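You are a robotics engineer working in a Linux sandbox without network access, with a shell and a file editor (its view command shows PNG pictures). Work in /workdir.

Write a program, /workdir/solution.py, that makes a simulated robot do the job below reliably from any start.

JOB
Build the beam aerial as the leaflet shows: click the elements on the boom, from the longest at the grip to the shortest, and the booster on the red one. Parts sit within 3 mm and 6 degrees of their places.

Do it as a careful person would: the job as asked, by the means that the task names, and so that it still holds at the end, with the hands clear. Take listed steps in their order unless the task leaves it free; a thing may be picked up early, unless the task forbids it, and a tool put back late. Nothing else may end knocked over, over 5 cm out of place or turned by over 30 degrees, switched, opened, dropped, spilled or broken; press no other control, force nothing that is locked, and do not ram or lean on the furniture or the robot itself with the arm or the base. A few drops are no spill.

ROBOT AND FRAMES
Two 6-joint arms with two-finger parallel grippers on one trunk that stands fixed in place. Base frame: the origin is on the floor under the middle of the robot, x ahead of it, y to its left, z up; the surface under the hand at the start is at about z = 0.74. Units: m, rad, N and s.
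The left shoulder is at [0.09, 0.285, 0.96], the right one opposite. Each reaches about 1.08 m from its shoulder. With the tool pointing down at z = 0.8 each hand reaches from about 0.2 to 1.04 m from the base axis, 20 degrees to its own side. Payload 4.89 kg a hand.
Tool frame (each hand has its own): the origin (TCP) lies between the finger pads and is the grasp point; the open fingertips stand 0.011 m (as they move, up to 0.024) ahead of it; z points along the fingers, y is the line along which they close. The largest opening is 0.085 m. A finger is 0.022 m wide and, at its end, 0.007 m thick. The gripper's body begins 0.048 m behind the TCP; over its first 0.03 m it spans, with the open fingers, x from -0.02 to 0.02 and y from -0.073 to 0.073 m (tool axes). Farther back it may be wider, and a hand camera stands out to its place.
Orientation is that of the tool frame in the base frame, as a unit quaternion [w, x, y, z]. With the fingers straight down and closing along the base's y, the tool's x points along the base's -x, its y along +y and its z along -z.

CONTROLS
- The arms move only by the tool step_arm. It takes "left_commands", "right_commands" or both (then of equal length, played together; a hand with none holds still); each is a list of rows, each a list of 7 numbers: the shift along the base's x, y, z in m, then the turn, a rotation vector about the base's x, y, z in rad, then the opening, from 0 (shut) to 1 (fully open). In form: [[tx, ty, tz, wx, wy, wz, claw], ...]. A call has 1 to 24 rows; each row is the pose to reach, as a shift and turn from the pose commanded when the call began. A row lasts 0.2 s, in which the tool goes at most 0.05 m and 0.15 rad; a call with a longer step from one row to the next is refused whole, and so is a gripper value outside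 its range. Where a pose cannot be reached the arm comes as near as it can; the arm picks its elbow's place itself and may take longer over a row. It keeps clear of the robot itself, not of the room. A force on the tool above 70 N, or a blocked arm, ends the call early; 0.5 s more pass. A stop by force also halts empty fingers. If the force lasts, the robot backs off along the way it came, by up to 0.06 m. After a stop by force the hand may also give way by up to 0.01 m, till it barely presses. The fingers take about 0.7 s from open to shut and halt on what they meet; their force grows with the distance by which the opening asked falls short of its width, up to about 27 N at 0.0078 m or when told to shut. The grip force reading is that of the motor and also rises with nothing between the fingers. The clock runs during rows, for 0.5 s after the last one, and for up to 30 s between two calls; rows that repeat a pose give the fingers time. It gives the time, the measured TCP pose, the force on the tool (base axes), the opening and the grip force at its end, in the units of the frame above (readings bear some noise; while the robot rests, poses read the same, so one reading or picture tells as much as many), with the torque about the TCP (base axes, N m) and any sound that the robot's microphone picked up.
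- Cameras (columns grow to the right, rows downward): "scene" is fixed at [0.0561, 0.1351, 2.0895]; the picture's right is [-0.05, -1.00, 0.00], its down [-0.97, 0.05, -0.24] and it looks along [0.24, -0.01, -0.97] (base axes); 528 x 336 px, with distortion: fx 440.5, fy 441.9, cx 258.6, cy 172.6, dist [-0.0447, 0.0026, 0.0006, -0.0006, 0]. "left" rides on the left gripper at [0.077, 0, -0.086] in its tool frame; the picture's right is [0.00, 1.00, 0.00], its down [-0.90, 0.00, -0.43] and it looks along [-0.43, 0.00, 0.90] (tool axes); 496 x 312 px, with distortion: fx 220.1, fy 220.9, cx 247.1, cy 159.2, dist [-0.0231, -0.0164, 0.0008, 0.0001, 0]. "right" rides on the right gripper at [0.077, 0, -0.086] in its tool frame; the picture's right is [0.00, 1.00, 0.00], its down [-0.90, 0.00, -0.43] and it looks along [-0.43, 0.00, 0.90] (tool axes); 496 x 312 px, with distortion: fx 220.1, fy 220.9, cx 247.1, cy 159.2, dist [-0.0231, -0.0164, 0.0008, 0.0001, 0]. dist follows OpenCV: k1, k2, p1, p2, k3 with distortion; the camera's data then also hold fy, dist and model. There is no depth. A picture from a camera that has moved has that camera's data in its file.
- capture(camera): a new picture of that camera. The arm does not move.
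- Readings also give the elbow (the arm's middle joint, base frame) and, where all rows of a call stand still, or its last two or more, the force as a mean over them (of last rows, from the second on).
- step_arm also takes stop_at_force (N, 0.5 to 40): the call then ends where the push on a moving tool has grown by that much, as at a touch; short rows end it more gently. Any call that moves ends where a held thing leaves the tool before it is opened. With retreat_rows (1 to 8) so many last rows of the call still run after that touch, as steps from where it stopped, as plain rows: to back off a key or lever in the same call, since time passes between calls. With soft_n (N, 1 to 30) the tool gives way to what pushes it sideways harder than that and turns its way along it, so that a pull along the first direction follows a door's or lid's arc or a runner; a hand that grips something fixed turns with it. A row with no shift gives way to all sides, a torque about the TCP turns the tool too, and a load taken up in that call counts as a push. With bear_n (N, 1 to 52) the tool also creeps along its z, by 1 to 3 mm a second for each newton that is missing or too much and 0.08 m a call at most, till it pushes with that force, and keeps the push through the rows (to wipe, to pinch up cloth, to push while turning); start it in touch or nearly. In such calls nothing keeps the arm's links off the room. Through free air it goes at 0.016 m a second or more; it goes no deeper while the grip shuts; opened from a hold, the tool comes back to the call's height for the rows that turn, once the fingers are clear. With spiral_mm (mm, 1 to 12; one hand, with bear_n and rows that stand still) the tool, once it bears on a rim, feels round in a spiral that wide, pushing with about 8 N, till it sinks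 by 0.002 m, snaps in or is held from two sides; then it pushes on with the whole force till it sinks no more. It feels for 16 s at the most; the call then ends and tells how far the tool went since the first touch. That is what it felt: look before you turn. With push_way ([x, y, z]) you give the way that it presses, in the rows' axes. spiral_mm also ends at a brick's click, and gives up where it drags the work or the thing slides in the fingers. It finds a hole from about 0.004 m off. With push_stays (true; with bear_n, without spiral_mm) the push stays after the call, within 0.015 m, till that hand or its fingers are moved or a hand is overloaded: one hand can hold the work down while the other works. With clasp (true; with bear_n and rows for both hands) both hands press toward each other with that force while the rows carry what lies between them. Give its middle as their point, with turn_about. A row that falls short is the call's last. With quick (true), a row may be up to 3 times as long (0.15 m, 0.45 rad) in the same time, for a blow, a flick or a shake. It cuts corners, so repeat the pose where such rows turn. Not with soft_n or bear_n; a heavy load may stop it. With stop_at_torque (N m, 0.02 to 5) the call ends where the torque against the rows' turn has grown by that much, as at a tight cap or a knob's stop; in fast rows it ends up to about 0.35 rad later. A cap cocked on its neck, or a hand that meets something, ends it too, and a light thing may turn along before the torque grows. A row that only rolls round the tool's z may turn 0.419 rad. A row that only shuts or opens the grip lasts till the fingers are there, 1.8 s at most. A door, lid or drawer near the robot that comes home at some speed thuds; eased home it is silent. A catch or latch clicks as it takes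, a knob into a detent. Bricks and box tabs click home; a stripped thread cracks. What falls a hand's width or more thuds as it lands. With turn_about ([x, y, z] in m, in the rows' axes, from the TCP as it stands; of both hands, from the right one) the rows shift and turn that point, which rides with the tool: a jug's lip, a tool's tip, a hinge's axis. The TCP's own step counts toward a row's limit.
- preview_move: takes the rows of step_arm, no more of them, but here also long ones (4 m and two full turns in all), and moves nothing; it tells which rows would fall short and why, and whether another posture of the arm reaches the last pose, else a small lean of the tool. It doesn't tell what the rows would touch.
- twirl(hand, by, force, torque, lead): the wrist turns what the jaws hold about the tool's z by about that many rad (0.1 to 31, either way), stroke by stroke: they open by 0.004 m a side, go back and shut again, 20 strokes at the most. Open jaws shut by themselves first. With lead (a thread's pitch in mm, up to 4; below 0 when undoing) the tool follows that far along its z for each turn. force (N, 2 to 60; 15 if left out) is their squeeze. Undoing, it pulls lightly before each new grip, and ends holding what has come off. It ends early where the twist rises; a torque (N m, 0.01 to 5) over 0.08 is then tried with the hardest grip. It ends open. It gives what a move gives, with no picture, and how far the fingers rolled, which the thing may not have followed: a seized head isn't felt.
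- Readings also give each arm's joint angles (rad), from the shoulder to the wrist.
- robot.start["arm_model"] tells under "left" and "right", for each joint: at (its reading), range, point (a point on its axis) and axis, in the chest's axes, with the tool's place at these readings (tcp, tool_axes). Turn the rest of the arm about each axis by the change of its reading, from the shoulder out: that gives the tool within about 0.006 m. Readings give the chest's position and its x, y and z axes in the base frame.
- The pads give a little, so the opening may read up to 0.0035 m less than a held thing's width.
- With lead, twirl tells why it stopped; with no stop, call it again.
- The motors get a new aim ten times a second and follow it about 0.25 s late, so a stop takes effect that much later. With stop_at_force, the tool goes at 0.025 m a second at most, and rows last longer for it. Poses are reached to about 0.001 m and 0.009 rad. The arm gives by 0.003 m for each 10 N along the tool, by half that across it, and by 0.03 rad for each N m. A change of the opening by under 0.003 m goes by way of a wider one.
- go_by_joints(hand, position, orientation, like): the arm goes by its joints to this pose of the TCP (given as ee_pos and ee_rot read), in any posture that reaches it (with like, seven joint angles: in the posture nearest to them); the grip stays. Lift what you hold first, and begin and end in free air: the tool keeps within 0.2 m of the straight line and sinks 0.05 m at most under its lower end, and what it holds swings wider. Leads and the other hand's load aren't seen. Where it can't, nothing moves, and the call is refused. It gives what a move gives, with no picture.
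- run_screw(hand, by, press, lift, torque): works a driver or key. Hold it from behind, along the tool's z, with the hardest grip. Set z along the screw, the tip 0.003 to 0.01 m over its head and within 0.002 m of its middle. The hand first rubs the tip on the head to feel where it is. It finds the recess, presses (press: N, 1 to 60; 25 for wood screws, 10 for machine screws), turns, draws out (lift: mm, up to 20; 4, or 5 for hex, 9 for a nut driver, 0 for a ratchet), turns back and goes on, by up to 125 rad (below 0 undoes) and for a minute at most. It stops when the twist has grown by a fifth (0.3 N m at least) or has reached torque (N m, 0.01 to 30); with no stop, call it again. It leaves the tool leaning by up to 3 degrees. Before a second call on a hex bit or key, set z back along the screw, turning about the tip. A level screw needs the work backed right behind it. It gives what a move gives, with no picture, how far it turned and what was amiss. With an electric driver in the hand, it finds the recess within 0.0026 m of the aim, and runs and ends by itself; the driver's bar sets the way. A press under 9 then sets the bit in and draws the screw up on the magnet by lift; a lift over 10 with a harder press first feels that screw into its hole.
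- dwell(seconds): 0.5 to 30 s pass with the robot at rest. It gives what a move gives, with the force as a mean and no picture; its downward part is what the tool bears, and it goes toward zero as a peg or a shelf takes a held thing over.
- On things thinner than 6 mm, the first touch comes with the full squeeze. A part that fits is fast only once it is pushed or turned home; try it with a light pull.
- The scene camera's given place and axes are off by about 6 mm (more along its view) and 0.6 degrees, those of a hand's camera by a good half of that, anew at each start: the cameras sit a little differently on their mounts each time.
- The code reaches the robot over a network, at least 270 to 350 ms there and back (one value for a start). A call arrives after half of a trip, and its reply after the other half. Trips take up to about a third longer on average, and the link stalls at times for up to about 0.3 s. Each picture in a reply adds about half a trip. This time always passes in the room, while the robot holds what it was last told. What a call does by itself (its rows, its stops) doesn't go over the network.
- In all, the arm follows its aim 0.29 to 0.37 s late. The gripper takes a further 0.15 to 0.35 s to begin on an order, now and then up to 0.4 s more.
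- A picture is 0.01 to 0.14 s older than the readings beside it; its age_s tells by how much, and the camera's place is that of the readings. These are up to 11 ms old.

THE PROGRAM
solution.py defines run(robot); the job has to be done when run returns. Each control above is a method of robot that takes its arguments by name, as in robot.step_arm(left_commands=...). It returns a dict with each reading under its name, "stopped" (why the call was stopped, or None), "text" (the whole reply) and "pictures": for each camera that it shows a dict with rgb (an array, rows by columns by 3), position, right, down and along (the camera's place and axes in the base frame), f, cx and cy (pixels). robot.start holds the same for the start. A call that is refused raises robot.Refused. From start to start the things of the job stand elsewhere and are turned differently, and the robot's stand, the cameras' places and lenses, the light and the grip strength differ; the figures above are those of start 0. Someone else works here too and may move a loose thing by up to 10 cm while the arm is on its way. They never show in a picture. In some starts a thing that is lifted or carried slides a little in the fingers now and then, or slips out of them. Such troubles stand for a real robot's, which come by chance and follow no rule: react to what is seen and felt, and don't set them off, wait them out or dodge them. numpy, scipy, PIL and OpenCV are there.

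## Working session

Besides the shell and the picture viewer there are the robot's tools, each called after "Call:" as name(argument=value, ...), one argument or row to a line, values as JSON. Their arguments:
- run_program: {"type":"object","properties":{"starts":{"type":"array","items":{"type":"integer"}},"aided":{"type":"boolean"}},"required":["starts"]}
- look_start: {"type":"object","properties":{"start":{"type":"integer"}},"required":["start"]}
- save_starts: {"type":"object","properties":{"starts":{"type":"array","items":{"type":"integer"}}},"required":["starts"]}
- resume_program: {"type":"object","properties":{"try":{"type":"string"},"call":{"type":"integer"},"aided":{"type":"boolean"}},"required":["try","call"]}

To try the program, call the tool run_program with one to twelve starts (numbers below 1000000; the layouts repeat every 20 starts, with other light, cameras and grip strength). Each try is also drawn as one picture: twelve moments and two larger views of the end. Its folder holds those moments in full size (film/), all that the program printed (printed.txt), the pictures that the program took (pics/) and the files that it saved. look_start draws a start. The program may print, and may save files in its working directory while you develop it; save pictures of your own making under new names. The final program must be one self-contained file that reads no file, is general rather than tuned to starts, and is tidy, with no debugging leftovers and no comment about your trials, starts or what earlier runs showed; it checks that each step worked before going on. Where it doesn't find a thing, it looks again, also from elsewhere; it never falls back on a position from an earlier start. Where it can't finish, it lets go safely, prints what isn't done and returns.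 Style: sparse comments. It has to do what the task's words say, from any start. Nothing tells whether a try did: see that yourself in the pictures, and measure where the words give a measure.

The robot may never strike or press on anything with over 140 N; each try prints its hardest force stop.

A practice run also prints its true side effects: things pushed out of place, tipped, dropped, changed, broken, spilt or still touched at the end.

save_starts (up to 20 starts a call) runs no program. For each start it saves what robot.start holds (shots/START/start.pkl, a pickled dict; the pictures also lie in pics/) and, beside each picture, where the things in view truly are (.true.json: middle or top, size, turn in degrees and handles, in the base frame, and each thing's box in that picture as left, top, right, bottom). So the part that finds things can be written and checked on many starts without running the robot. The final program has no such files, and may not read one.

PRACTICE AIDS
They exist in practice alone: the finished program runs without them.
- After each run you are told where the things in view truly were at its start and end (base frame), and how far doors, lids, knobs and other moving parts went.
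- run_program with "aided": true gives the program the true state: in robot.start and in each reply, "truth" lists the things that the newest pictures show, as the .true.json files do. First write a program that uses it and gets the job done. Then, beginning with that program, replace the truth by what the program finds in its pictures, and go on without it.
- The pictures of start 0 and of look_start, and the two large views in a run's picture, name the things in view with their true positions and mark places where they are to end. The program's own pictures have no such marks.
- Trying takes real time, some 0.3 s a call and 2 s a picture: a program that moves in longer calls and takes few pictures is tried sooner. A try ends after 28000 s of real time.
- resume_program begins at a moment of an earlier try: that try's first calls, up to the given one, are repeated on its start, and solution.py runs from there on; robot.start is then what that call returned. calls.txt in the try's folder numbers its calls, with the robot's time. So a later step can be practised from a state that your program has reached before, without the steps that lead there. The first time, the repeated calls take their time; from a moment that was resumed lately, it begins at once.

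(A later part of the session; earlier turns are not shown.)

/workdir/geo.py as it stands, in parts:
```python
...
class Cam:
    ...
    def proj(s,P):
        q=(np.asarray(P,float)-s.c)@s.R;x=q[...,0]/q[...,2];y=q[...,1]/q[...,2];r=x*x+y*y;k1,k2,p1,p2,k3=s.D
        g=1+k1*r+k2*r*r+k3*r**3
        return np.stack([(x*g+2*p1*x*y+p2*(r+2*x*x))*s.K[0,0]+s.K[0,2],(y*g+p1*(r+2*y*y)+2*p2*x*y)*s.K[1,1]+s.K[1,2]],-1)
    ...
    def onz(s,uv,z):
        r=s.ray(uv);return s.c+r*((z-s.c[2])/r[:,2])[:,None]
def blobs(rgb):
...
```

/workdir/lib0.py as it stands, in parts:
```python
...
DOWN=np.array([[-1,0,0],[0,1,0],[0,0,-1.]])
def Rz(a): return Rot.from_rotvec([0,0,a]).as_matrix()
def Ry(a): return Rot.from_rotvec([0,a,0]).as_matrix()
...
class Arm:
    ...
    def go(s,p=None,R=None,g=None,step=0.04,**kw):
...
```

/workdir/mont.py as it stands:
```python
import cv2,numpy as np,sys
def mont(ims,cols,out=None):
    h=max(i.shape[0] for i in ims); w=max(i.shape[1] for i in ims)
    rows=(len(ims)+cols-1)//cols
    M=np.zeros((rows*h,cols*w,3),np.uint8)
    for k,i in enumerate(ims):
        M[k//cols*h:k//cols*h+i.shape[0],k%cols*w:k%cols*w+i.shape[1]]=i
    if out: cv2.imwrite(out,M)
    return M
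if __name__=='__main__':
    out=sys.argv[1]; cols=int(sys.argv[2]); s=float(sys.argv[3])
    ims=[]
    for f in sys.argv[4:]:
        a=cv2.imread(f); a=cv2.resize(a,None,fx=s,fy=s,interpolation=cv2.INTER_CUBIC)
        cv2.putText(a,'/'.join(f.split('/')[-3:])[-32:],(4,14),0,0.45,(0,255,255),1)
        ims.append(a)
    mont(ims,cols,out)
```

View /workdir/v/a.png

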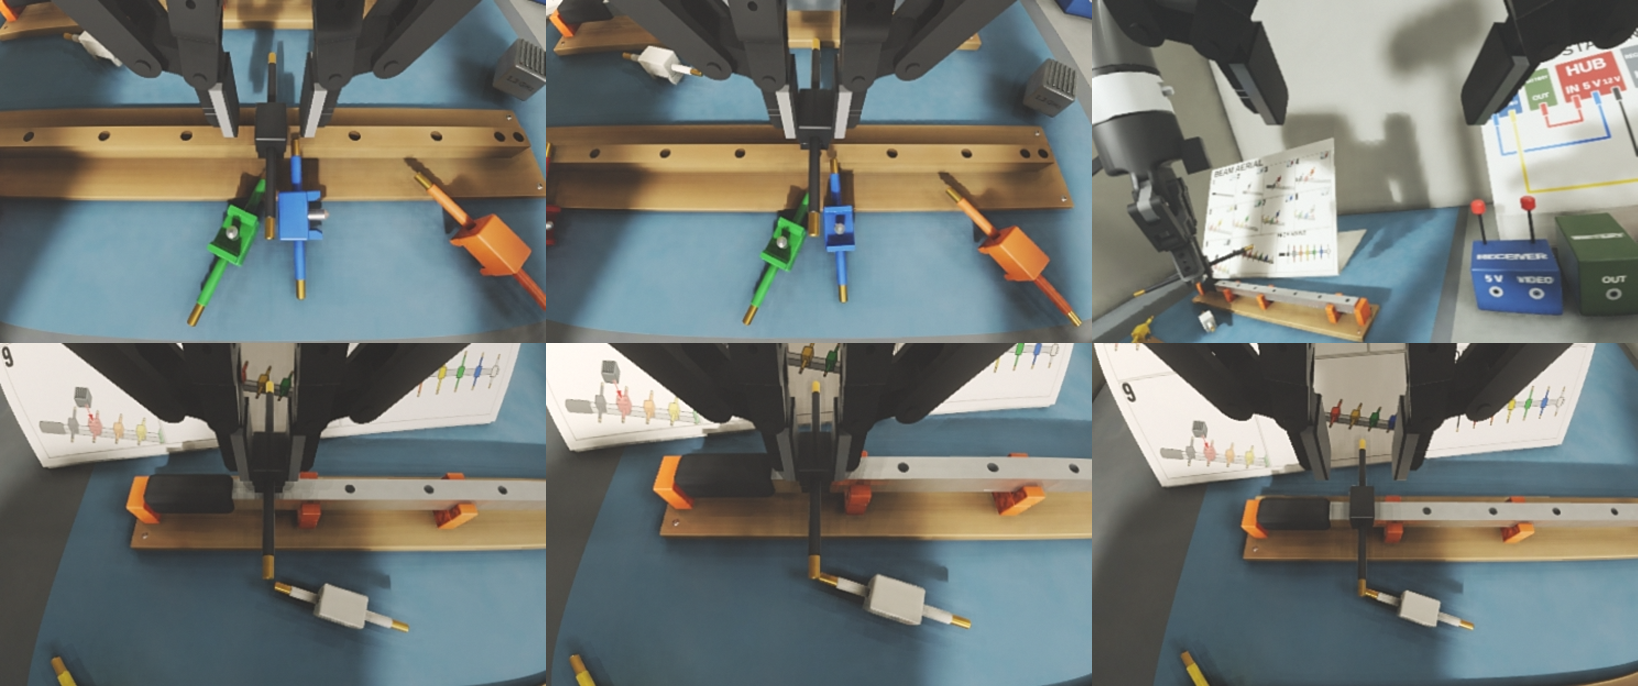

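View /workdir/runs/004_start0/film.png

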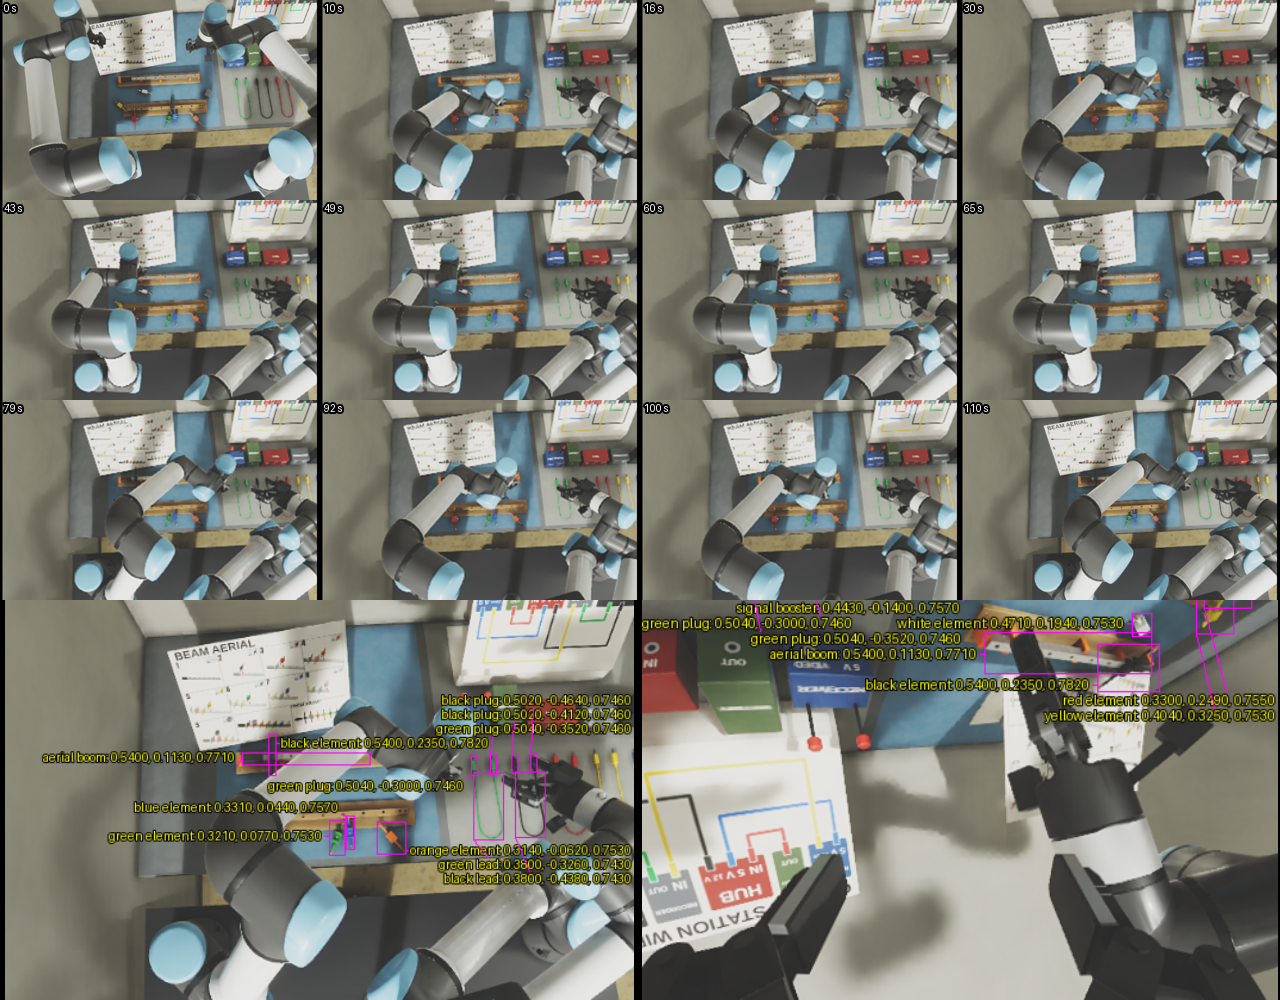

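```bash
cd /workdir; cat lib0.py > solution.py; cat >> solution.py <<'E'
def run(robot):
    L=Arm(robot,'left');Rr=Arm(robot,'right')
    shots=[]
    base=set(robot.start.keys())
    def shot(name,c='left'):
        r=robot.capture(camera=c)
        shots.append((name,r['pictures'][c],r.get('truth'),L.last['left_ee_pos'],L.last['left_ee_rot']))
        print(name,[(t['name'],t['centre'],t['foot_top_z'],t['tilt'],t['yaw']) for t in r['truth']['things'] if t['name'][:4] in('blac','red ','sign','aeri') and 'size' in t and 'plug' not in t['name']] if isinstance(r['truth'],dict) else [(t['name'],t['centre'],t['foot_top_z'],t['tilt'],t['yaw']) for t in r['truth'] if t['name'] in('black element','red element','signal booster','aerial boom')])
    def show(t,r): print(t,r['left_ee_pos'],r['left_ft_force'],r['left_finger_gap'],r['stopped'],[l for l in r['text'].split('\n') if not l.startswith(('left','right','chest','clock'))])
    Rr.go([0.5,-0.4,1.05])
    def insert(x,y,z0):
        L.go([x,y,0.9],DOWN);L.go([x,y,z0+0.015]);L.go();show('above',L.last)
        for z in np.arange(z0+0.012,z0-0.02,-0.0015):
            L.go([x,y,z]);show('z %.4f'%z,L.last)
            if L.last['left_ft_force'][2]>40: break
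        shot('in');L.go([x,y,z0+0.001]);show('back',L.last);L.go([x,y,z0+0.003]);show('pull',L.last);L.go([x,y,z0]);
        L.go(g=0.45);L.go([x,y,0.86]);shot('done')
    L.go([0.38,0.058,0.9],DOWN,g=0.4)
    L.go([0.38,0.058,0.80]);L.go([0.38,0.058,0.790],step=0.01);show('down',L.last)
    L.go(g=0);L.go(g=0);show('grip',L.last)
    L.go([0.38,0.058,0.82],step=0.005);shot('held');L.go([0.38,0.058,0.9])
    insert(0.54,0.2352,0.807)
    L.go([0.38,0.214,0.9],DOWN,g=0.45);L.go([0.38,0.214,0.84]);shot('red')
    L.go([0.38,0.214,0.792],step=0.01);L.go(g=0);L.go(g=0);show('grip',L.last)
    L.go([0.38,0.214,0.82],step=0.005);shot('held');L.go([0.38,0.214,0.9])
    insert(0.54,0.1852,0.809)
    for a in (0,1.5):
        L.go([0.54,0.185,0.83],Rz(a)@DOWN,g=1);shot('redtop')
    R=Rz(np.radians(-166+180-90))@DOWN
    L.go([0.361,-0.125,0.9],R,g=0.55);L.go([0.361,-0.125,0.82]);shot('boo');L.go([0.361,-0.125,0.788]);L.go(g=0);L.go(g=0);show('grip',L.last)
    L.go([0.361,-0.125,0.82],step=0.005);shot('held');L.go([0.361,-0.125,0.9])
    insert(0.54,0.1852,0.832)
    pickle.dump(shots,open('shots.pkl','wb'))
E
```

```text
(no output)
```

Call:
run_program(
  starts=[1],
  aided=true,
)

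```text
start 1: the program ran to its end; ended at 186 s after 125 calls; force stops 0; side effects: none; picture: runs/005_start1/film.png
truly, at the start (base frame, m): black element middle [0.38, 0.058, 0.764], turned -90.0 degrees; red element middle [0.38, 0.214, 0.766], turned -90.0 degrees; orange element middle [0.331, -0.028, 0.753], turned -165.0 degrees; yellow element middle [0.456, 0.305, 0.753], turned 28.0 degrees; green element middle [0.455, 0.098, 0.753], turned -90.0 degrees; blue element middle [0.453, 0.02, 0.753], turned 83.0 degrees; white element middle [0.315, 0.134, 0.753], turned 116.0 degrees; signal booster middle [0.361, -0.125, 0.763], turned -166.0 degrees; aerial boom middle [0.54, 0.113, 0.771], turned -90.0 degrees; leaflet middle [0.785, 0.05, 0.873], turned -97.0 degrees; green plug middle [0.504, -0.3, 0.746], turned -90.0 degrees; green plug middle [0.504, -0.352, 0.746], turned -90.0 degrees; green lead middle [0.38, -0.326, 0.743]
truly, at the end (base frame, m): black element middle [0.54, 0.235, 0.782], turned -90.0 degrees; red element middle [0.54, 0.185, 0.784], turned -90.0 degrees; orange element middle [0.331, -0.028, 0.753], turned -165.0 degrees; yellow element middle [0.456, 0.305, 0.753], turned 28.0 degrees; green element middle [0.455, 0.098, 0.753], turned -90.0 degrees; blue element middle [0.453, 0.02, 0.753], turned 83.0 degrees; white element middle [0.315, 0.134, 0.753], turned 116.0 degrees; signal booster middle [0.54, 0.185, 0.807], turned -90.0 degrees; aerial boom middle [0.54, 0.113, 0.771], turned -90.0 degrees; leaflet middle [0.785, 0.05, 0.873], turned -97.0 degrees; black plug middle [0.502, -0.412, 0.746], turned -90.0 degrees; green plug middle [0.504, -0.352, 0.746], turned -90.0 degrees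; black plug middle [0.502, -0.464, 0.746], turned -90.0 degrees; green plug middle [0.504, -0.3, 0.746], turned -90.0 degrees; black lead middle [0.38, -0.438, 0.743]; green lead middle [0.38, -0.326, 0.743]
 [-0.1, -0.5, 0.0] 0.0282 None []
held [('black element', [0.54, 0.235, 0.782], [0.768, 0.795], 0, -90.0), ('red element', [0.54, 0.185, 0.784], [0.768, 0.799], 0, -90.0), ('signal booster', [0.361, -0.125, 0.794], [0.778, 0.811], 0, -165.0), ('aerial boom', [0.54, 0.113, 0.771], [0.76, 0.783], 0, -90.0)]
above [0.5392, 0.1842, 0.8485] [0.0, 0.0, -0.5] 0.0281 None []
z 0.8440 [0.5395, 0.1836, 0.8452] [-0.9, -0.7, -0.2] 0.0281 None []
z 0.8425 [0.5395, 0.1836, 0.8429] [-0.1, 0.0, 0.0] 0.0281 None []
z 0.8410 [0.5403, 0.184, 0.8411] [0.2, -0.4, 0.2] 0.0281 None []
z 0.8395 [0.5403, 0.1841, 0.8399] [0.2, 0.6, -0.4] 0.0281 None []
z 0.8380 [0.5395, 0.1852, 0.8387] [-0.3, -1.0, 1.0] 0.0281 None []
z 0.8365 [0.5395, 0.1854, 0.8365] [-1.0, 1.0, 0.0] 0.0281 None []
z 0.8350 [0.54, 0.1844, 0.8354] [-0.6, 0.5, -0.2] 0.0281 None []
z 0.8335 [0.54, 0.1843, 0.834] [-0.6, -0.3, -0.9] 0.0281 None []
z 0.8320 [0.5399, 0.1845, 0.8323] [0.4, -0.6, 1.3] 0.0281 None []
z 0.8305 [0.5398, 0.1846, 0.8319] [-1.1, 1.9, 1.6] 0.0281 None ['heard: snap']
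z 0.8290 [0.5394, 0.1851, 0.8314] [1.6, -0.1, 2.8] 0.0281 None []
z 0.8275 [0.5395, 0.1851, 0.8314] [-0.8, 0.3, 8.2] 0.0281 None []
z 0.8260 [0.5395, 0.1851, 0.8314] [-2.4, 0.0, 9.5] 0.0281 None []
z 0.8245 [0.5396, 0.1851, 0.8314] [-3.2, 1.2, 15.4] 0.0281 None []
z 0.8230 [0.5395, 0.185, 0.8313] [-4.0, 0.8, 17.1] 0.0281 None []
z 0.8215 [0.5396, 0.1849, 0.8313] [-6.0, 2.1, 25.3] 0.0281 None []
z 0.8200 [0.5405, 0.1849, 0.831] [-6.9, 0.3, 26.8] 0.0281 None []
z 0.8185 [0.5408, 0.1851, 0.8295] [-5.6, 0.0, 26.2] 0.0281 None []
z 0.8170 [0.5409, 0.1851, 0.829] [-5.3, -0.5, 27.6] 0.0281 None []
z 0.8155 [0.541, 0.185, 0.8271] [-5.8, -0.4, 28.3] 0.0281 None []
z 0.8140 [0.5409, 0.185, 0.8269] [-3.8, 0.3, 27.9] 0.0281 None []
z 0.8125 [0.5411, 0.185, 0.8246] [-2.7, 0.5, 27.5] 0.0281 None []
in [('black element', [0.54, 0.235, 0.782], [0.768, 0.795], 0, -90.0), ('red element', [0.54, 0.185, 0.784], [0.768, 0.799], 0, -90.0), ('signal booster', [0.541, 0.185, 0.807], [0.79, 0.823], 0, -90.0), ('aerial boom', [0.54, 0.113, 0.771], [0.76, 0.783], 0, -90.0)]
back [0.5405, 0.1845, 0.8317] [1.2, -0.2, -2.2] 0.0281 None []
pull [0.5404, 0.1841, 0.834] [3.2, 0.4, -3.4] 0.0281 None []
done [('black element', [0.54, 0.235, 0.782], [0.768, 0.795], 0, -90.0), ('red element', [0.54, 0.185, 0.784], [0.768, 0.799], 0, -90.0), ('signal booster', [0.54, 0.185, 0.807], [0.79, 0.823], 0, -90.0), ('aerial boom', [0.54, 0.113, 0.771], [0.76, 0.783], 0, -90.0)]
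```

```bash
cd /workdir; cat runs/005_start1/printed.txt | cut -c1-170 | head -66; python3 - <<'E'
import pickle,cv2,numpy as np
from mont import mont
S=pickle.load(open('runs/005_start1/shots.pkl','rb'))
print([s[0] for s in S])
ims=[cv2.resize(s[1]['rgb'][::-1,::-1,::-1][30:200,160:340],None,fx=3,fy=3,interpolation=cv2.INTER_CUBIC) for s in S]
mont([ims[i] for i in (3,7,8,9,10,12)],3,'v/a.png')
E
```

```text
down [0.3811, 0.0586, 0.7901] [-1.2, -0.4, -0.1] 0.0342 None []
grip [0.3811, 0.0586, 0.7902] [-0.6, 0.0, 0.3] 0.0178 None []
held [('black element', [0.38, 0.058, 0.794], [0.781, 0.808], 0, -90.0), ('red element', [0.38, 0.214, 0.766], [0.751, 0.782], 0, -90.0), ('signal booster', [0.361, -0.12
above [0.5403, 0.2375, 0.8213] [-0.8, 0.1, -0.5] 0.0178 None []
z 0.8190 [0.5399, 0.2362, 0.8191] [0.7, 0.4, -0.4] 0.0178 None []
z 0.8175 [0.5399, 0.2363, 0.8178] [-0.4, 0.3, 0.2] 0.0178 None []
z 0.8160 [0.5398, 0.2362, 0.8168] [-0.1, 0.3, -0.7] 0.0178 None []
z 0.8145 [0.5402, 0.2359, 0.8162] [0.7, -0.8, 1.9] 0.0178 None []
z 0.8130 [0.5401, 0.2356, 0.8129] [0.3, 0.4, -0.1] 0.0178 None []
z 0.8115 [0.5401, 0.2358, 0.812] [0.9, -0.7, -1.8] 0.0178 None []
z 0.8100 [0.5403, 0.2359, 0.8107] [0.9, -0.7, -0.2] 0.0178 None []
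z 0.8085 [0.5401, 0.2359, 0.8088] [-0.2, -0.7, -0.3] 0.0178 None []
z 0.8070 [0.5399, 0.2356, 0.8085] [3.5, 1.4, 1.4] 0.0178 None []
z 0.8055 [0.5404, 0.2354, 0.8071] [1.6, 1.1, 4.8] 0.0178 None ['heard: snap']
z 0.8040 [0.5405, 0.2354, 0.8071] [-0.2, 1.0, 7.3] 0.0178 None []
z 0.8025 [0.5403, 0.2353, 0.8071] [1.2, 2.8, 10.1] 0.0178 None []
z 0.8010 [0.5406, 0.2353, 0.8069] [-1.9, 0.6, 15.6] 0.0178 None []
z 0.7995 [0.5406, 0.2352, 0.8068] [0.3, 3.4, 17.9] 0.0178 None []
z 0.7980 [0.5409, 0.2359, 0.8061] [-3.7, 3.6, 22.2] 0.0178 None []
z 0.7965 [0.5411, 0.2355, 0.8061] [-2.6, 5.1, 23.8] 0.0178 None []
z 0.7950 [0.5412, 0.236, 0.8049] [-2.6, 5.1, 27.1] 0.0183 None []
z 0.7935 [0.5412, 0.2363, 0.8045] [-2.6, 4.3, 28.0] 0.0187 None []
z 0.7920 [0.5413, 0.2367, 0.8039] [-3.7, 7.8, 31.3] 0.0196 None []
z 0.7905 [0.5413, 0.2365, 0.8039] [-3.9, 7.9, 33.2] 0.0196 None []
z 0.7890 [0.5413, 0.2364, 0.8038] [-4.6, 8.6, 35.1] 0.0196 None []
z 0.7875 [0.5414, 0.2362, 0.8023] [-5.4, 9.1, 38.4] 0.0196 None []
in [('black element', [0.54, 0.236, 0.779], [0.765, 0.794], 7, -90.0), ('red element', [0.38, 0.214, 0.766], [0.751, 0.782], 0, -90.0), ('signal booster', [0.361, -0.125,
back [0.5406, 0.2351, 0.8064] [3.3, 1.0, -2.3] 0.0178 None []
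pull [0.5404, 0.2351, 0.8087] [3.9, 0.3, -2.5] 0.0178 None []
done [('black element', [0.54, 0.235, 0.782], [0.768, 0.795], 0, -90.0), ('red element', [0.38, 0.214, 0.766], [0.751, 0.782], 0, -90.0), ('signal booster', [0.361, -0.12
red [('black element', [0.54, 0.235, 0.782], [0.768, 0.795], 0, -90.0), ('red element', [0.38, 0.214, 0.766], [0.751, 0.782], 0, -90.0), ('signal booster', [0.361, -0.125
grip [0.3796, 0.2144, 0.793] [0.0, 0.3, 0.2] 0.0239 None []
held [('black element', [0.54, 0.235, 0.782], [0.768, 0.795], 0, -90.0), ('red element', [0.38, 0.214, 0.794], [0.778, 0.81], 0, -90.0), ('signal booster', [0.361, -0.125
above [0.5403, 0.185, 0.8251] [-0.5, 0.0, -0.8] 0.0239 None []
z 0.8210 [0.5401, 0.1852, 0.8214] [-0.3, 0.3, -0.4] 0.0239 None []
z 0.8195 [0.5403, 0.1851, 0.8205] [-0.1, -0.5, -0.5] 0.0239 None []
z 0.8180 [0.5407, 0.1855, 0.8189] [-0.1, -0.6, -0.3] 0.0239 None []
z 0.8165 [0.5406, 0.1853, 0.8175] [-0.7, 0.5, 0.3] 0.0239 None []
z 0.8150 [0.5407, 0.1852, 0.8155] [0.2, 0.2, 0.5] 0.0239 None []
z 0.8135 [0.5398, 0.1847, 0.8143] [0.1, 0.4, -1.5] 0.0239 None []
z 0.8120 [0.5398, 0.185, 0.8123] [0.6, 0.1, 0.0] 0.0239 None []
z 0.8105 [0.5398, 0.1852, 0.8112] [0.8, -0.3, 0.1] 0.0239 None []
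z 0.8090 [0.5401, 0.1855, 0.81] [-1.0, -3.0, 1.8] 0.0239 None ['heard: snap']
z 0.8075 [0.5401, 0.1855, 0.8099] [-1.4, 0.5, 5.4] 0.0239 None []
z 0.8060 [0.5401, 0.1855, 0.8099] [-2.1, -0.3, 10.8] 0.0239 None []
z 0.8045 [0.5401, 0.1854, 0.8099] [-3.4, 0.1, 12.5] 0.0239 None []
z 0.8030 [0.5401, 0.1855, 0.8099] [-2.1, -1.8, 17.5] 0.0239 None []
z 0.8015 [0.5401, 0.1854, 0.8099] [-5.2, 1.9, 20.6] 0.0239 None []
z 0.8000 [0.5401, 0.1854, 0.8099] [-6.1, 1.7, 26.2] 0.0239 None []
z 0.7985 [0.5401, 0.1855, 0.8098] [-6.1, -1.2, 30.4] 0.0239 None []
z 0.7970 [0.5401, 0.1854, 0.8098] [-4.8, 3.9, 31.7] 0.0239 None []
z 0.7955 [0.5401, 0.1854, 0.8098] [-8.4, 2.0, 35.6] 0.0239 None []
z 0.7940 [0.5401, 0.1853, 0.8097] [-7.7, 3.5, 39.9] 0.0239 None []
z 0.7925 [0.5401, 0.1852, 0.8097] [-8.0, 3.7, 42.6] 0.0239 None []
in [('black element', [0.54, 0.235, 0.781], [0.768, 0.795], 0, -90.0), ('red element', [0.54, 0.185, 0.783], [0.768, 0.799], 0, -90.0), ('signal booster', [0.361, -0.125,
back [0.5393, 0.1852, 0.8098] [2.0, -2.3, 0.0] 0.0239 None []
pull [0.5393, 0.1853, 0.8112] [2.6, -0.3, -3.4] 0.0239 None []
done [('black element', [0.54, 0.235, 0.782], [0.768, 0.795], 0, -90.0), ('red element', [0.54, 0.185, 0.784], [0.768, 0.799], 0, -90.0), ('signal booster', [0.361, -0.12
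redtop [('black element', [0.54, 0.235, 0.782], [0.768, 0.795], 0, -90.0), ('red element', [0.54, 0.185, 0.784], [0.768, 0.799], 0, -90.0), ('signal booster', [0.361, -0.
redtop [('black element', [0.54, 0.235, 0.782], [0.768, 0.795], 0, -90.0), ('red element', [0.54, 0.185, 0.784], [0.768, 0.799], 0, -90.0), ('signal booster', [0.361, -0.
boo [('black element', [0.54, 0.235, 0.782], [0.768, 0.795], 0, -90.0), ('red element', [0.54, 0.185, 0.784], [0.768, 0.799], 0, -90.0), ('signal booster', [0.361, -0.125
grip [0.3611, -0.1247, 0.7871] [-0.1, -0.5, 0.0] 0.0282 None []
held [('black element', [0.54, 0.235, 0.782], [0.768, 0.795], 0, -90.0), ('red element', [0.54, 0.185, 0.784], [0.768, 0.799], 0, -90.0), ('signal booster', [0.361, -0.12
above [0.5392, 0.1842, 0.8485] [0.0, 0.0, -0.5] 0.0281 None []
z 0.8440 [0.5395, 0.1836, 0.8452] [-0.9, -0.7, -0.2] 0.0281 None []
z 0.8425 [0.5395, 0.1836, 0.8429] [-0.1, 0.0, 0.0] 0.0281 None []
['held', 'in', 'done', 'red', 'held', 'in', 'done', 'redtop', 'redtop', 'boo', 'held', 'in', 'done']
```

View /workdir/v/a.png

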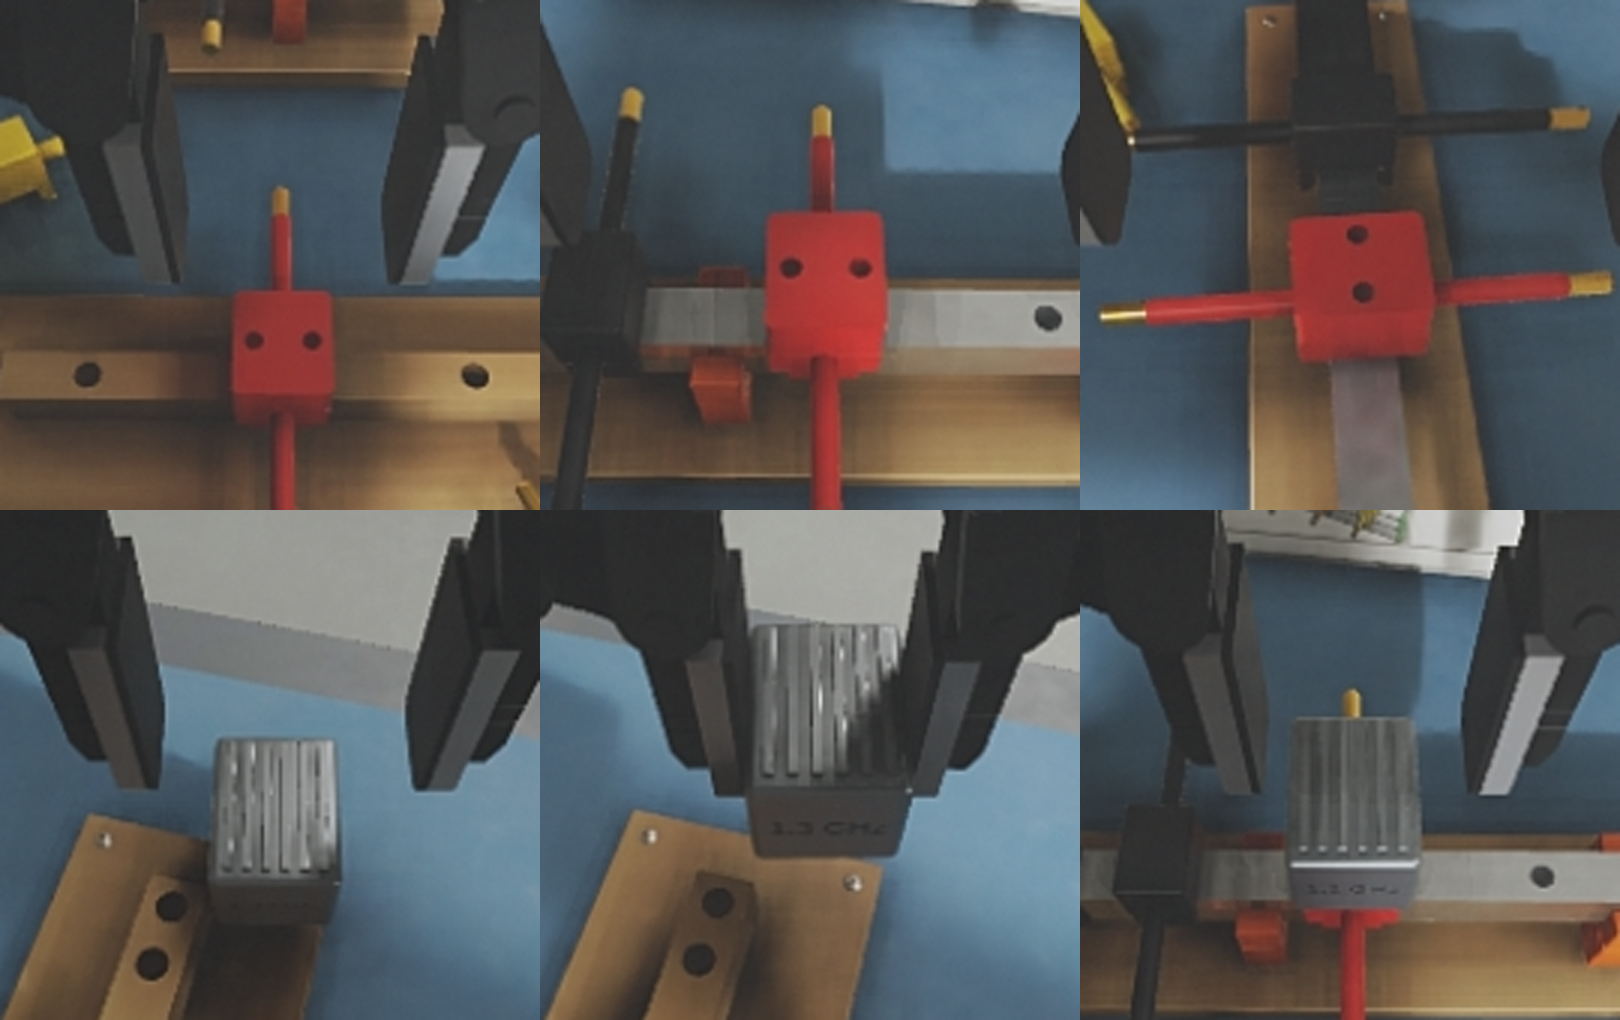

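```bash
cd /workdir; cat lib0.py > solution.py; cat >> solution.py <<'E'
def run(robot):
    L=Arm(robot,'left');Rr=Arm(robot,'right')
    shots=[]
    T={t['name']:t for t in robot.start['truth']}
    def shot(name,c='left'):
        r=robot.capture(camera=c)
        for t in r['truth']: T.setdefault(t['name'],t)
        if 'reach' in L.last['text']: print(name,[l for l in L.last['text'].split('\n') if 'reach' in l])
        shots.append((name,r['pictures'][c],None,L.last['left_ee_pos'],L.last['left_ee_rot']))
    Rr.go([0.5,-0.45,1.12])
    L.go([0.47,0.16,1.15],Ry(0.15)@DOWN);shot('high')
    b=np.array(T['aerial boom']['centre'])
    for dx,dy,z,yaw,tilt in [(-0.12,0.15,0.93,0,0.2),(-0.12,-0.02,0.93,0,0.2),(-0.12,-0.19,0.93,0,0.2),(-0.12,-0.12,0.86,1.3,0.0),(-0.1,0.1,0.86,-1.3,0.0),(-0.04,0.0,0.86,0,-0.35),(-0.2,0.14,0.93,0,0.2),(-0.2,-0.16,0.93,0,0.2)]:
        L.go([b[0]+dx,b[1]+dy,z],Rz(yaw)@Ry(tilt)@DOWN);shot('survey')
    names=[n for n in T if 'element' in n or 'booster' in n]
    names.sort(key=lambda n:T[n]['centre'][1])
    for n in names:
        c=np.array(T[n]['centre'])
        for dx,dy in ((0.045,-0.06),(0.045,0.06),(0.0,0.0)):
            L.go([c[0]+dx,c[1]+dy,0.825],DOWN);shot(n)
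    pickle.dump((shots,T),open('shots.pkl','wb'))
E
```

```text
(no output)
```

Call:
run_program(
  starts=[20,25,26,31],
  aided=true,
)

```text
start 20: the program ran to its end; ended at 87 s after 67 calls; force stops 0; side effects: none; picture: runs/006_start20/film.png
truly, at the start (base frame, m): black element middle [0.38, 0.058, 0.764], turned -91.0 degrees; red element middle [0.33, 0.249, 0.755], turned -180.0 degrees; orange element middle [0.314, -0.062, 0.753], turned -53.0 degrees; yellow element middle [0.404, 0.325, 0.753], turned 134.0 degrees; green element middle [0.321, 0.077, 0.753], turned -115.0 degrees; blue element middle [0.332, 0.039, 0.754], turned -35.0 degrees; white element middle [0.471, 0.194, 0.753], turned 162.0 degrees; signal booster middle [0.443, -0.138, 0.757], turned 58.0 degrees; leaflet middle [0.705, 0.237, 0.873], turned -82.0 degrees; aerial boom middle [0.54, 0.113, 0.771], turned -90.0 degrees; green plug middle [0.504, -0.3, 0.746], turned -90.0 degrees; green plug middle [0.504, -0.352, 0.746], turned -90.0 degrees; green lead middle [0.38, -0.326, 0.743]; black plug middle [0.502, -0.412, 0.746], turned -90.0 degrees
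truly, at the end (base frame, m): black element middle [0.38, 0.058, 0.764], turned -91.0 degrees; red element middle [0.33, 0.249, 0.755], turned -180.0 degrees; orange element middle [0.314, -0.062, 0.753], turned -53.0 degrees; yellow element middle [0.404, 0.325, 0.753], turned 134.0 degrees; green element middle [0.321, 0.077, 0.753], turned -115.0 degrees; blue element middle [0.332, 0.039, 0.754], turned -35.0 degrees; white element middle [0.471, 0.194, 0.753], turned 162.0 degrees; signal booster middle [0.443, -0.138, 0.757], turned 58.0 degrees; aerial boom middle [0.54, 0.113, 0.771], turned -90.0 degrees; leaflet middle [0.705, 0.237, 0.873], turned -82.0 degrees; black plug middle [0.502, -0.464, 0.746], turned -90.0 degrees; black plug middle [0.502, -0.412, 0.746], turned -90.0 degrees; green plug middle [0.504, -0.352, 0.746], turned -90.0 degrees; black lead middle [0.38, -0.438, 0.743]; green plug middle [0.504, -0.3, 0.746], turned -90.0 degrees; green lead middle [0.38, -0.326, 0.743]

start 25: the program ran to its end; ended at 85 s after 67 calls; force stops 0; side effects: none; picture: runs/006_start25/film.png
truly, at the start (base frame, m): black element middle [0.434, 0.122, 0.753], turned -92.0 degrees; red element middle [0.48, 0.264, 0.766], turned -90.0 degrees; orange element middle [0.48, 0.004, 0.764], turned -90.0 degrees; yellow element middle [0.54, 0.312, 0.753], turned -78.0 degrees; green element middle [0.48, 0.16, 0.764], turned -90.0 degrees; blue element middle [0.54, 0.039, 0.749], turned 112.0 degrees; white element middle [0.48, 0.212, 0.764], turned -90.0 degrees; signal booster middle [0.457, -0.111, 0.754], turned 95.0 degrees; leaflet middle [0.774, 0.274, 0.873], turned -88.0 degrees; green plug middle [0.604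, -0.25, 0.746], turned -90.0 degrees; aerial boom middle [0.64, 0.163, 0.771], turned -90.0 degrees; green lead middle [0.48, -0.276, 0.743]; green plug middle [0.604, -0.302, 0.746], turned -90.0 degrees; black plug middle [0.602, -0.362, 0.746], turned -90.0 degrees
truly, at the end (base frame, m): black element middle [0.434, 0.122, 0.753], turned -92.0 degrees; red element middle [0.48, 0.264, 0.766], turned -90.0 degrees; orange element middle [0.48, 0.004, 0.764], turned -90.0 degrees; yellow element middle [0.54, 0.312, 0.753], turned -78.0 degrees; green element middle [0.48, 0.16, 0.764], turned -90.0 degrees; blue element middle [0.54, 0.039, 0.749], turned 112.0 degrees; white element middle [0.48, 0.212, 0.764], turned -90.0 degrees; signal booster middle [0.39, -0.104, 0.754], turned -49.0 degrees; aerial boom middle [0.64, 0.163, 0.771], turned -90.0 degrees; leaflet middle [0.774, 0.274, 0.873], turned -88.0 degrees; black lead middle [0.48, -0.388, 0.743]; black plug middle [0.602, -0.414, 0.746], turned -90.0 degrees; black plug middle [0.602, -0.362, 0.746], turned -90.0 degrees; green plug middle [0.604, -0.302, 0.746], turned -90.0 degrees; green lead middle [0.48, -0.276, 0.743]; green plug middle [0.604, -0.25, 0.746], turned -90.0 degrees

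start 26: the program ran to its end; ended at 86 s after 67 calls; force stops 0; side effects: none; picture: runs/006_start26/film.png
truly, at the start (base frame, m): black element middle [0.231, 0.054, 0.753], turned 12.0 degrees; red element middle [0.422, 0.217, 0.755], turned 16.0 degrees; orange element middle [0.394, -0.021, 0.753], turned 53.0 degrees; yellow element middle [0.287, 0.34, 0.749], turned 115.0 degrees; green element middle [0.379, 0.077, 0.753], turned 95.0 degrees; blue element middle [0.283, 0.038, 0.753], turned 5.0 degrees; white element middle [0.273, 0.164, 0.753], turned 106.0 degrees; signal booster middle [0.264, -0.077, 0.757], turned 19.0 degrees; aerial boom middle [0.49, 0.113, 0.771], turned -90.0 degrees; leaflet middle [0.722, 0.143, 0.873], turned -97.0 degrees; green plug middle [0.454, -0.3, 0.746], turned -90.0 degrees
truly, at the end (base frame, m): black element middle [0.231, 0.054, 0.753], turned 12.0 degrees; red element middle [0.422, 0.217, 0.755], turned 16.0 degrees; orange element middle [0.394, -0.021, 0.753], turned 53.0 degrees; yellow element middle [0.287, 0.34, 0.749], turned 115.0 degrees; green element middle [0.379, 0.077, 0.753], turned 95.0 degrees; blue element middle [0.283, 0.038, 0.753], turned 5.0 degrees; white element middle [0.273, 0.164, 0.753], turned 106.0 degrees; signal booster middle [0.264, -0.077, 0.757], turned 19.0 degrees; aerial boom middle [0.49, 0.113, 0.771], turned -90.0 degrees; black plug middle [0.452, -0.464, 0.746], turned -90.0 degrees; black plug middle [0.452, -0.412, 0.746], turned -90.0 degrees; wiring chart middle [0.779, -0.49, 0.903], turned -90.0 degrees; green plug middle [0.454, -0.352, 0.746], turned -90.0 degrees; green plug middle [0.454, -0.3, 0.746], turned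 -90.0 degrees; black lead middle [0.33, -0.438, 0.743]; green lead middle [0.33, -0.326, 0.743]
yellow element ["left hand out of reach, approached as far as the arm can: row 2 (row 2: the arm would meet the robot's body; short by 0.015 m and 0.0 rad)"]

start 31: the program ran to its end; ended at 86 s after 67 calls; force stops 0; side effects: none; picture: runs/006_start31/film.png
truly, at the start (base frame, m): black element middle [0.43, 0.058, 0.764], turned -90.0 degrees; red element middle [0.43, 0.214, 0.766], turned -90.0 degrees; orange element middle [0.43, -0.046, 0.764], turned -90.0 degrees; yellow element middle [0.386, 0.306, 0.753], turned 144.0 degrees; green element middle [0.473, 0.091, 0.755], turned 147.0 degrees; blue element middle [0.478, -0.005, 0.753], turned -89.0 degrees; white element middle [0.364, 0.175, 0.753], turned 90.0 degrees; signal booster middle [0.496, -0.109, 0.757], turned 170.0 degrees; leaflet middle [0.794, 0.212, 0.873], turned -103.0 degrees; green plug middle [0.554, -0.3, 0.746], turned -90.0 degrees; aerial boom middle [0.59, 0.113, 0.771], turned -90.0 degrees; green plug middle [0.554, -0.352, 0.746], turned -90.0 degrees; green lead middle [0.43, -0.326, 0.743]
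truly, at the end (base frame, m): black element middle [0.43, 0.058, 0.764], turned -90.0 degrees; red element middle [0.43, 0.214, 0.766], turned -90.0 degrees; orange element middle [0.43, -0.046, 0.764], turned -90.0 degrees; yellow element middle [0.386, 0.306, 0.753], turned 144.0 degrees; green element middle [0.473, 0.091, 0.755], turned 147.0 degrees; blue element middle [0.478, -0.005, 0.753], turned -89.0 degrees; white element middle [0.364, 0.175, 0.753], turned 90.0 degrees; signal booster middle [0.496, -0.109, 0.757], turned 170.0 degrees; aerial boom middle [0.59, 0.113, 0.771], turned -90.0 degrees; black plug middle [0.552, -0.464, 0.746], turned -90.0 degrees; black plug middle [0.552, -0.412, 0.746], turned -90.0 degrees; black lead middle [0.43, -0.438, 0.743]; green plug middle [0.554, -0.352, 0.746], turned -90.0 degrees; green lead middle [0.43, -0.326, 0.743]; green plug middle [0.554, -0.3, 0.746], turned -90.0 degrees; leaflet middle [0.794, 0.212, 0.873], turned -103.0 degrees
```

```bash
cd /workdir; python3 - <<'E'
import pickle,cv2,numpy as np
from mont import mont
S,T=pickle.load(open('runs/006_start25/shots.pkl','rb'))
ims=[s[1]['rgb'][::-1,::-1,::-1] for s in S]
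mont(ims[:12],3,'v/a.png')
E
```

```text
(no output)
```

View /workdir/v/a.png

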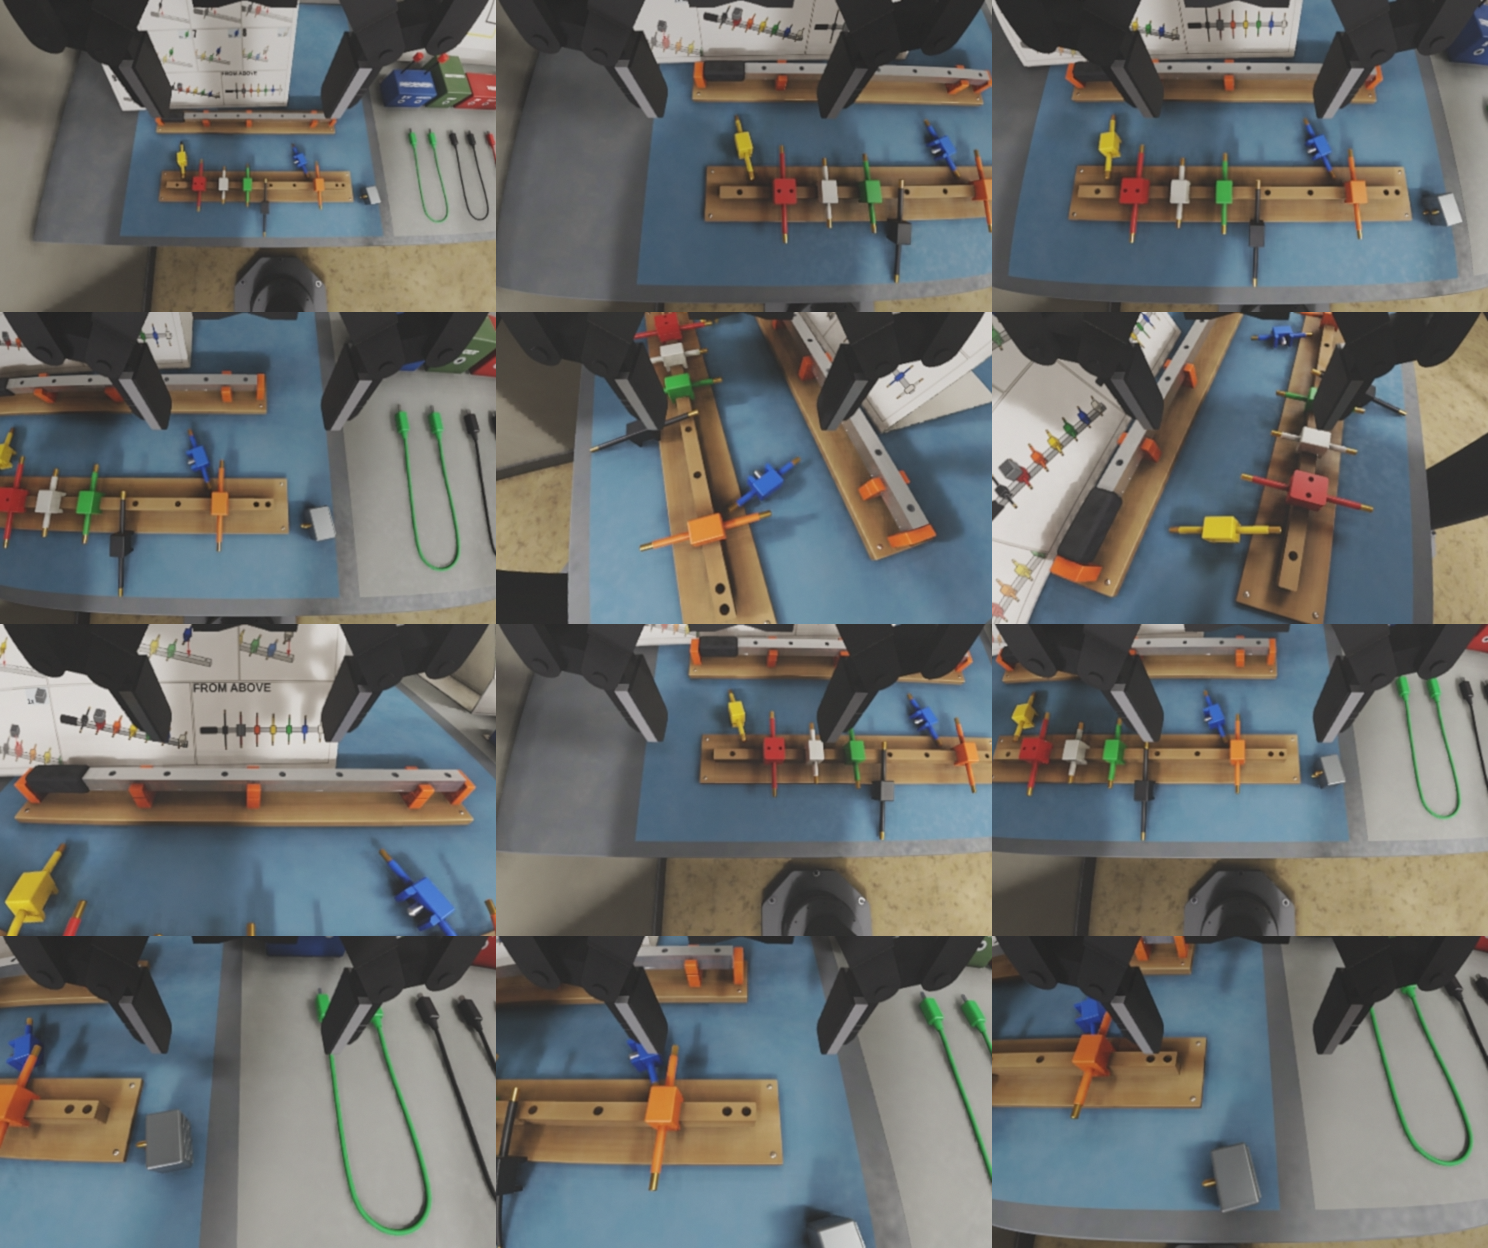

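```bash
cd /workdir; cat >> geo.py <<'E'
def holes0(b):
    return np.array([[b[0],b[1]+d,0.778] for d in (0.122,0.072,0.020,-0.032,-0.084,-0.136,-0.188)]+[[b[0]-0.16,b[1]+0.153-0.052*k,0.761] for k in range(7)]+[[b[0]-0.16,b[1]-0.202,0.761],[b[0]-0.16,b[1]-0.216,0.761]])
def calib(S,b,verbose=False):
    P0=holes0(b);d=np.zeros(6);B=[blobs(s[1]['rgb']) for s in S]
    for tol in (0.009,0.002):
        obs=[]
        for k,s in enumerate(S):
            c=Cam(s[1],d)
            for uv in B[k]:
                for j,p in enumerate(P0):
                    if np.linalg.norm(c.onz(uv,p[2])[0]-p)<(tol if j<14 else min(tol,0.005)): obs.append((k,j,uv))
        K=np.array([o[0] for o in obs]);J=np.array([o[1] for o in obs]);U=np.array([o[2] for o in obs])
        def res(x):
            P=x[6:].reshape(-1,3)
            return np.concatenate([(Cam(S[k][1],x[:6]).proj(P[J[K==k]])-U[K==k]).ravel() for k in np.unique(K)]+[(P-P0).ravel()*(300 if tol>0.005 else 30)])
        r=least_squares(res,np.r_[d,P0.ravel()],loss='soft_l1',f_scale=0.2,x_scale=1e-3);d=r.x[:6]
    if verbose: print(len(obs),np.round(d*1000,2),np.median(abs(r.fun)));print(np.round((r.x[6:].reshape(-1,3)-P0).T*1000,1))
    return d
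E
cat > ov.py <<'E'
from geo import *
from mont import mont
import itertools
def boxE(x0,x1,y0,y1,z0,z1):
    V=np.array(list(itertools.product((x0,x1),(y0,y1),(z0,z1))))/1000
    return [(V[i],V[j]) for i in range(8) for j in range(i) if bin(i^j).count('1')==1]
def crop(cam,P,half=32,s=6,edges=()):
    uv=cam.proj(P);M=np.array([[-s,0,s*half+s*uv[0]],[0,-s,s*half+s*uv[1]]])
    im=cv2.warpAffine(np.ascontiguousarray(cam.rgb[:,:,::-1]),M,(2*half*s,2*half*s),flags=cv2.INTER_CUBIC)
    for a,b in edges:
        q=cam.proj(np.array([a,b]))@M[:,:2].T+M[:,2]
        cv2.line(im,tuple((q[0]*16).astype(int)),tuple((q[1]*16).astype(int)),(255,0,255),1,cv2.LINE_AA,4)
    return im
E
python3 - <<'E'
from ov import *
for st in (20,25,26,31):
    S,T=pickle.load(open(f'runs/006_start{st}/shots.pkl','rb'))
    d=calib(S,T['aerial boom']['centre'],True);np.save(f'd{st}.npy',d)
S=pickle.load(open('runs/003_start0/shots.pkl','rb'));d=calib(S,[0.54,0.113],True)
ims=[]
for k,P in [(0,[0.33,0.249,0.755]),(1,[0.33,0.249,0.755]),(3,[0.332,0.039,0.754]),(3,[0.321,0.077,0.753]),(4,[0.321,0.077,0.753]),(4,[0.332,0.039,0.754]),(5,[0.321,0.077,0.753]),(5,[0.314,-0.062,0.753])]:
    ims.append(crop(Cam(S[k][1],d),np.array(P),33,6))
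mont(ims,4,'v/a.png')
E
```

```text
207 [ 2.31  1.9  -0.41  0.05 -4.91  1.59] 0.08548434703657648
[[-0.1 -0.2 -0.2 -0.1 -0.2 -0.1 -0.2  0.   0.1 -0.1 -0.   0.  -0.  -0.
   0.1  0.1]
 [-0.5 -0.5 -0.4 -0.4 -0.4 -0.4 -0.4 -0.5 -0.5 -0.4 -0.4  0.  -0.5 -0.5
  -0.5 -0.5]
 [ 0.3  0.2  0.1  0.1  0.1  0.1  0.2 -0.   0.   0.  -0.1  0.  -0.  -0.1
  -0.  -0.1]]
152 [-0.71  0.64 -1.68 -3.03 -4.57 -2.93] 0.11104946204823563
[[-1.  -0.7 -1.  -0.9 -0.8 -0.7 -0.7 -0.9  0.   0.   0.  -0.8 -0.7  0.
  -0.7 -0.7]
 [ 0.3  0.3  0.2  0.3  0.3  0.3  0.3  0.1  0.   0.   0.   0.3  0.3  0.
   0.4  0.3]
 [-0.2 -0.2  0.1 -0.1 -0.3 -0.1 -0.2 -0.   0.   0.   0.  -0.2 -0.2  0.
  -0.1 -0.2]]
203 [-0.59  1.24 -1.   -2.05  1.88  3.37] 0.12710598814072505
[[-0.4 -0.5 -0.5 -0.3 -0.4 -0.3 -0.2 -0.3 -0.3 -0.5 -0.4 -0.3 -0.3 -0.3
  -0.1 -0.1]
 [ 0.8  0.9  0.7  0.8  0.7  0.6  0.6  0.6  0.7  0.7  0.7  0.7  0.6  0.6
   0.6  0.6]
 [ 0.5  0.7  0.5  0.5  0.6  0.4  0.5  0.3  0.3  0.3  0.3  0.2  0.2  0.3
   0.3  0.3]]
185 [ 1.11  0.05  4.63 -0.51 -0.   -1.62] 0.09596168427933094
[[ 0.1 -0.1 -0.2 -0.1 -0.   0.1  0.1  0.1  0.   0.1  0.1  0.   0.2  0.
   0.3  0.3]
 [ 0.5  0.5  0.7  0.7  0.6  0.7  0.7  0.5  0.   0.6  0.6  0.   0.6  0.
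   0.6  0.6]
 [ 0.7  0.7  0.7  0.7  0.7  0.6  0.6  0.5  0.   0.4  0.4  0.   0.2  0.
   0.2  0.3]]
91 [-1.21 -1.19 -2.22  6.08 -6.76 -2.21] 0.0874841704686844
[[-0.2 -0.4 -0.7 -0.7 -0.7 -0.5 -0.6 -0.2 -0.3 -0.4 -0.4  0.  -0.5 -0.5
  -0.4 -0.4]
 [ 0.6  0.6  0.7  0.8  0.7  0.6  0.7  0.5  0.6  0.7  0.6  0.   0.7  0.6
   0.6  0.6]
 [ 0.4  0.4  0.5  0.5  0.5  0.3  0.5  0.3  0.3  0.1  0.   0.   0.3  0.3
   0.   0.1]]
```

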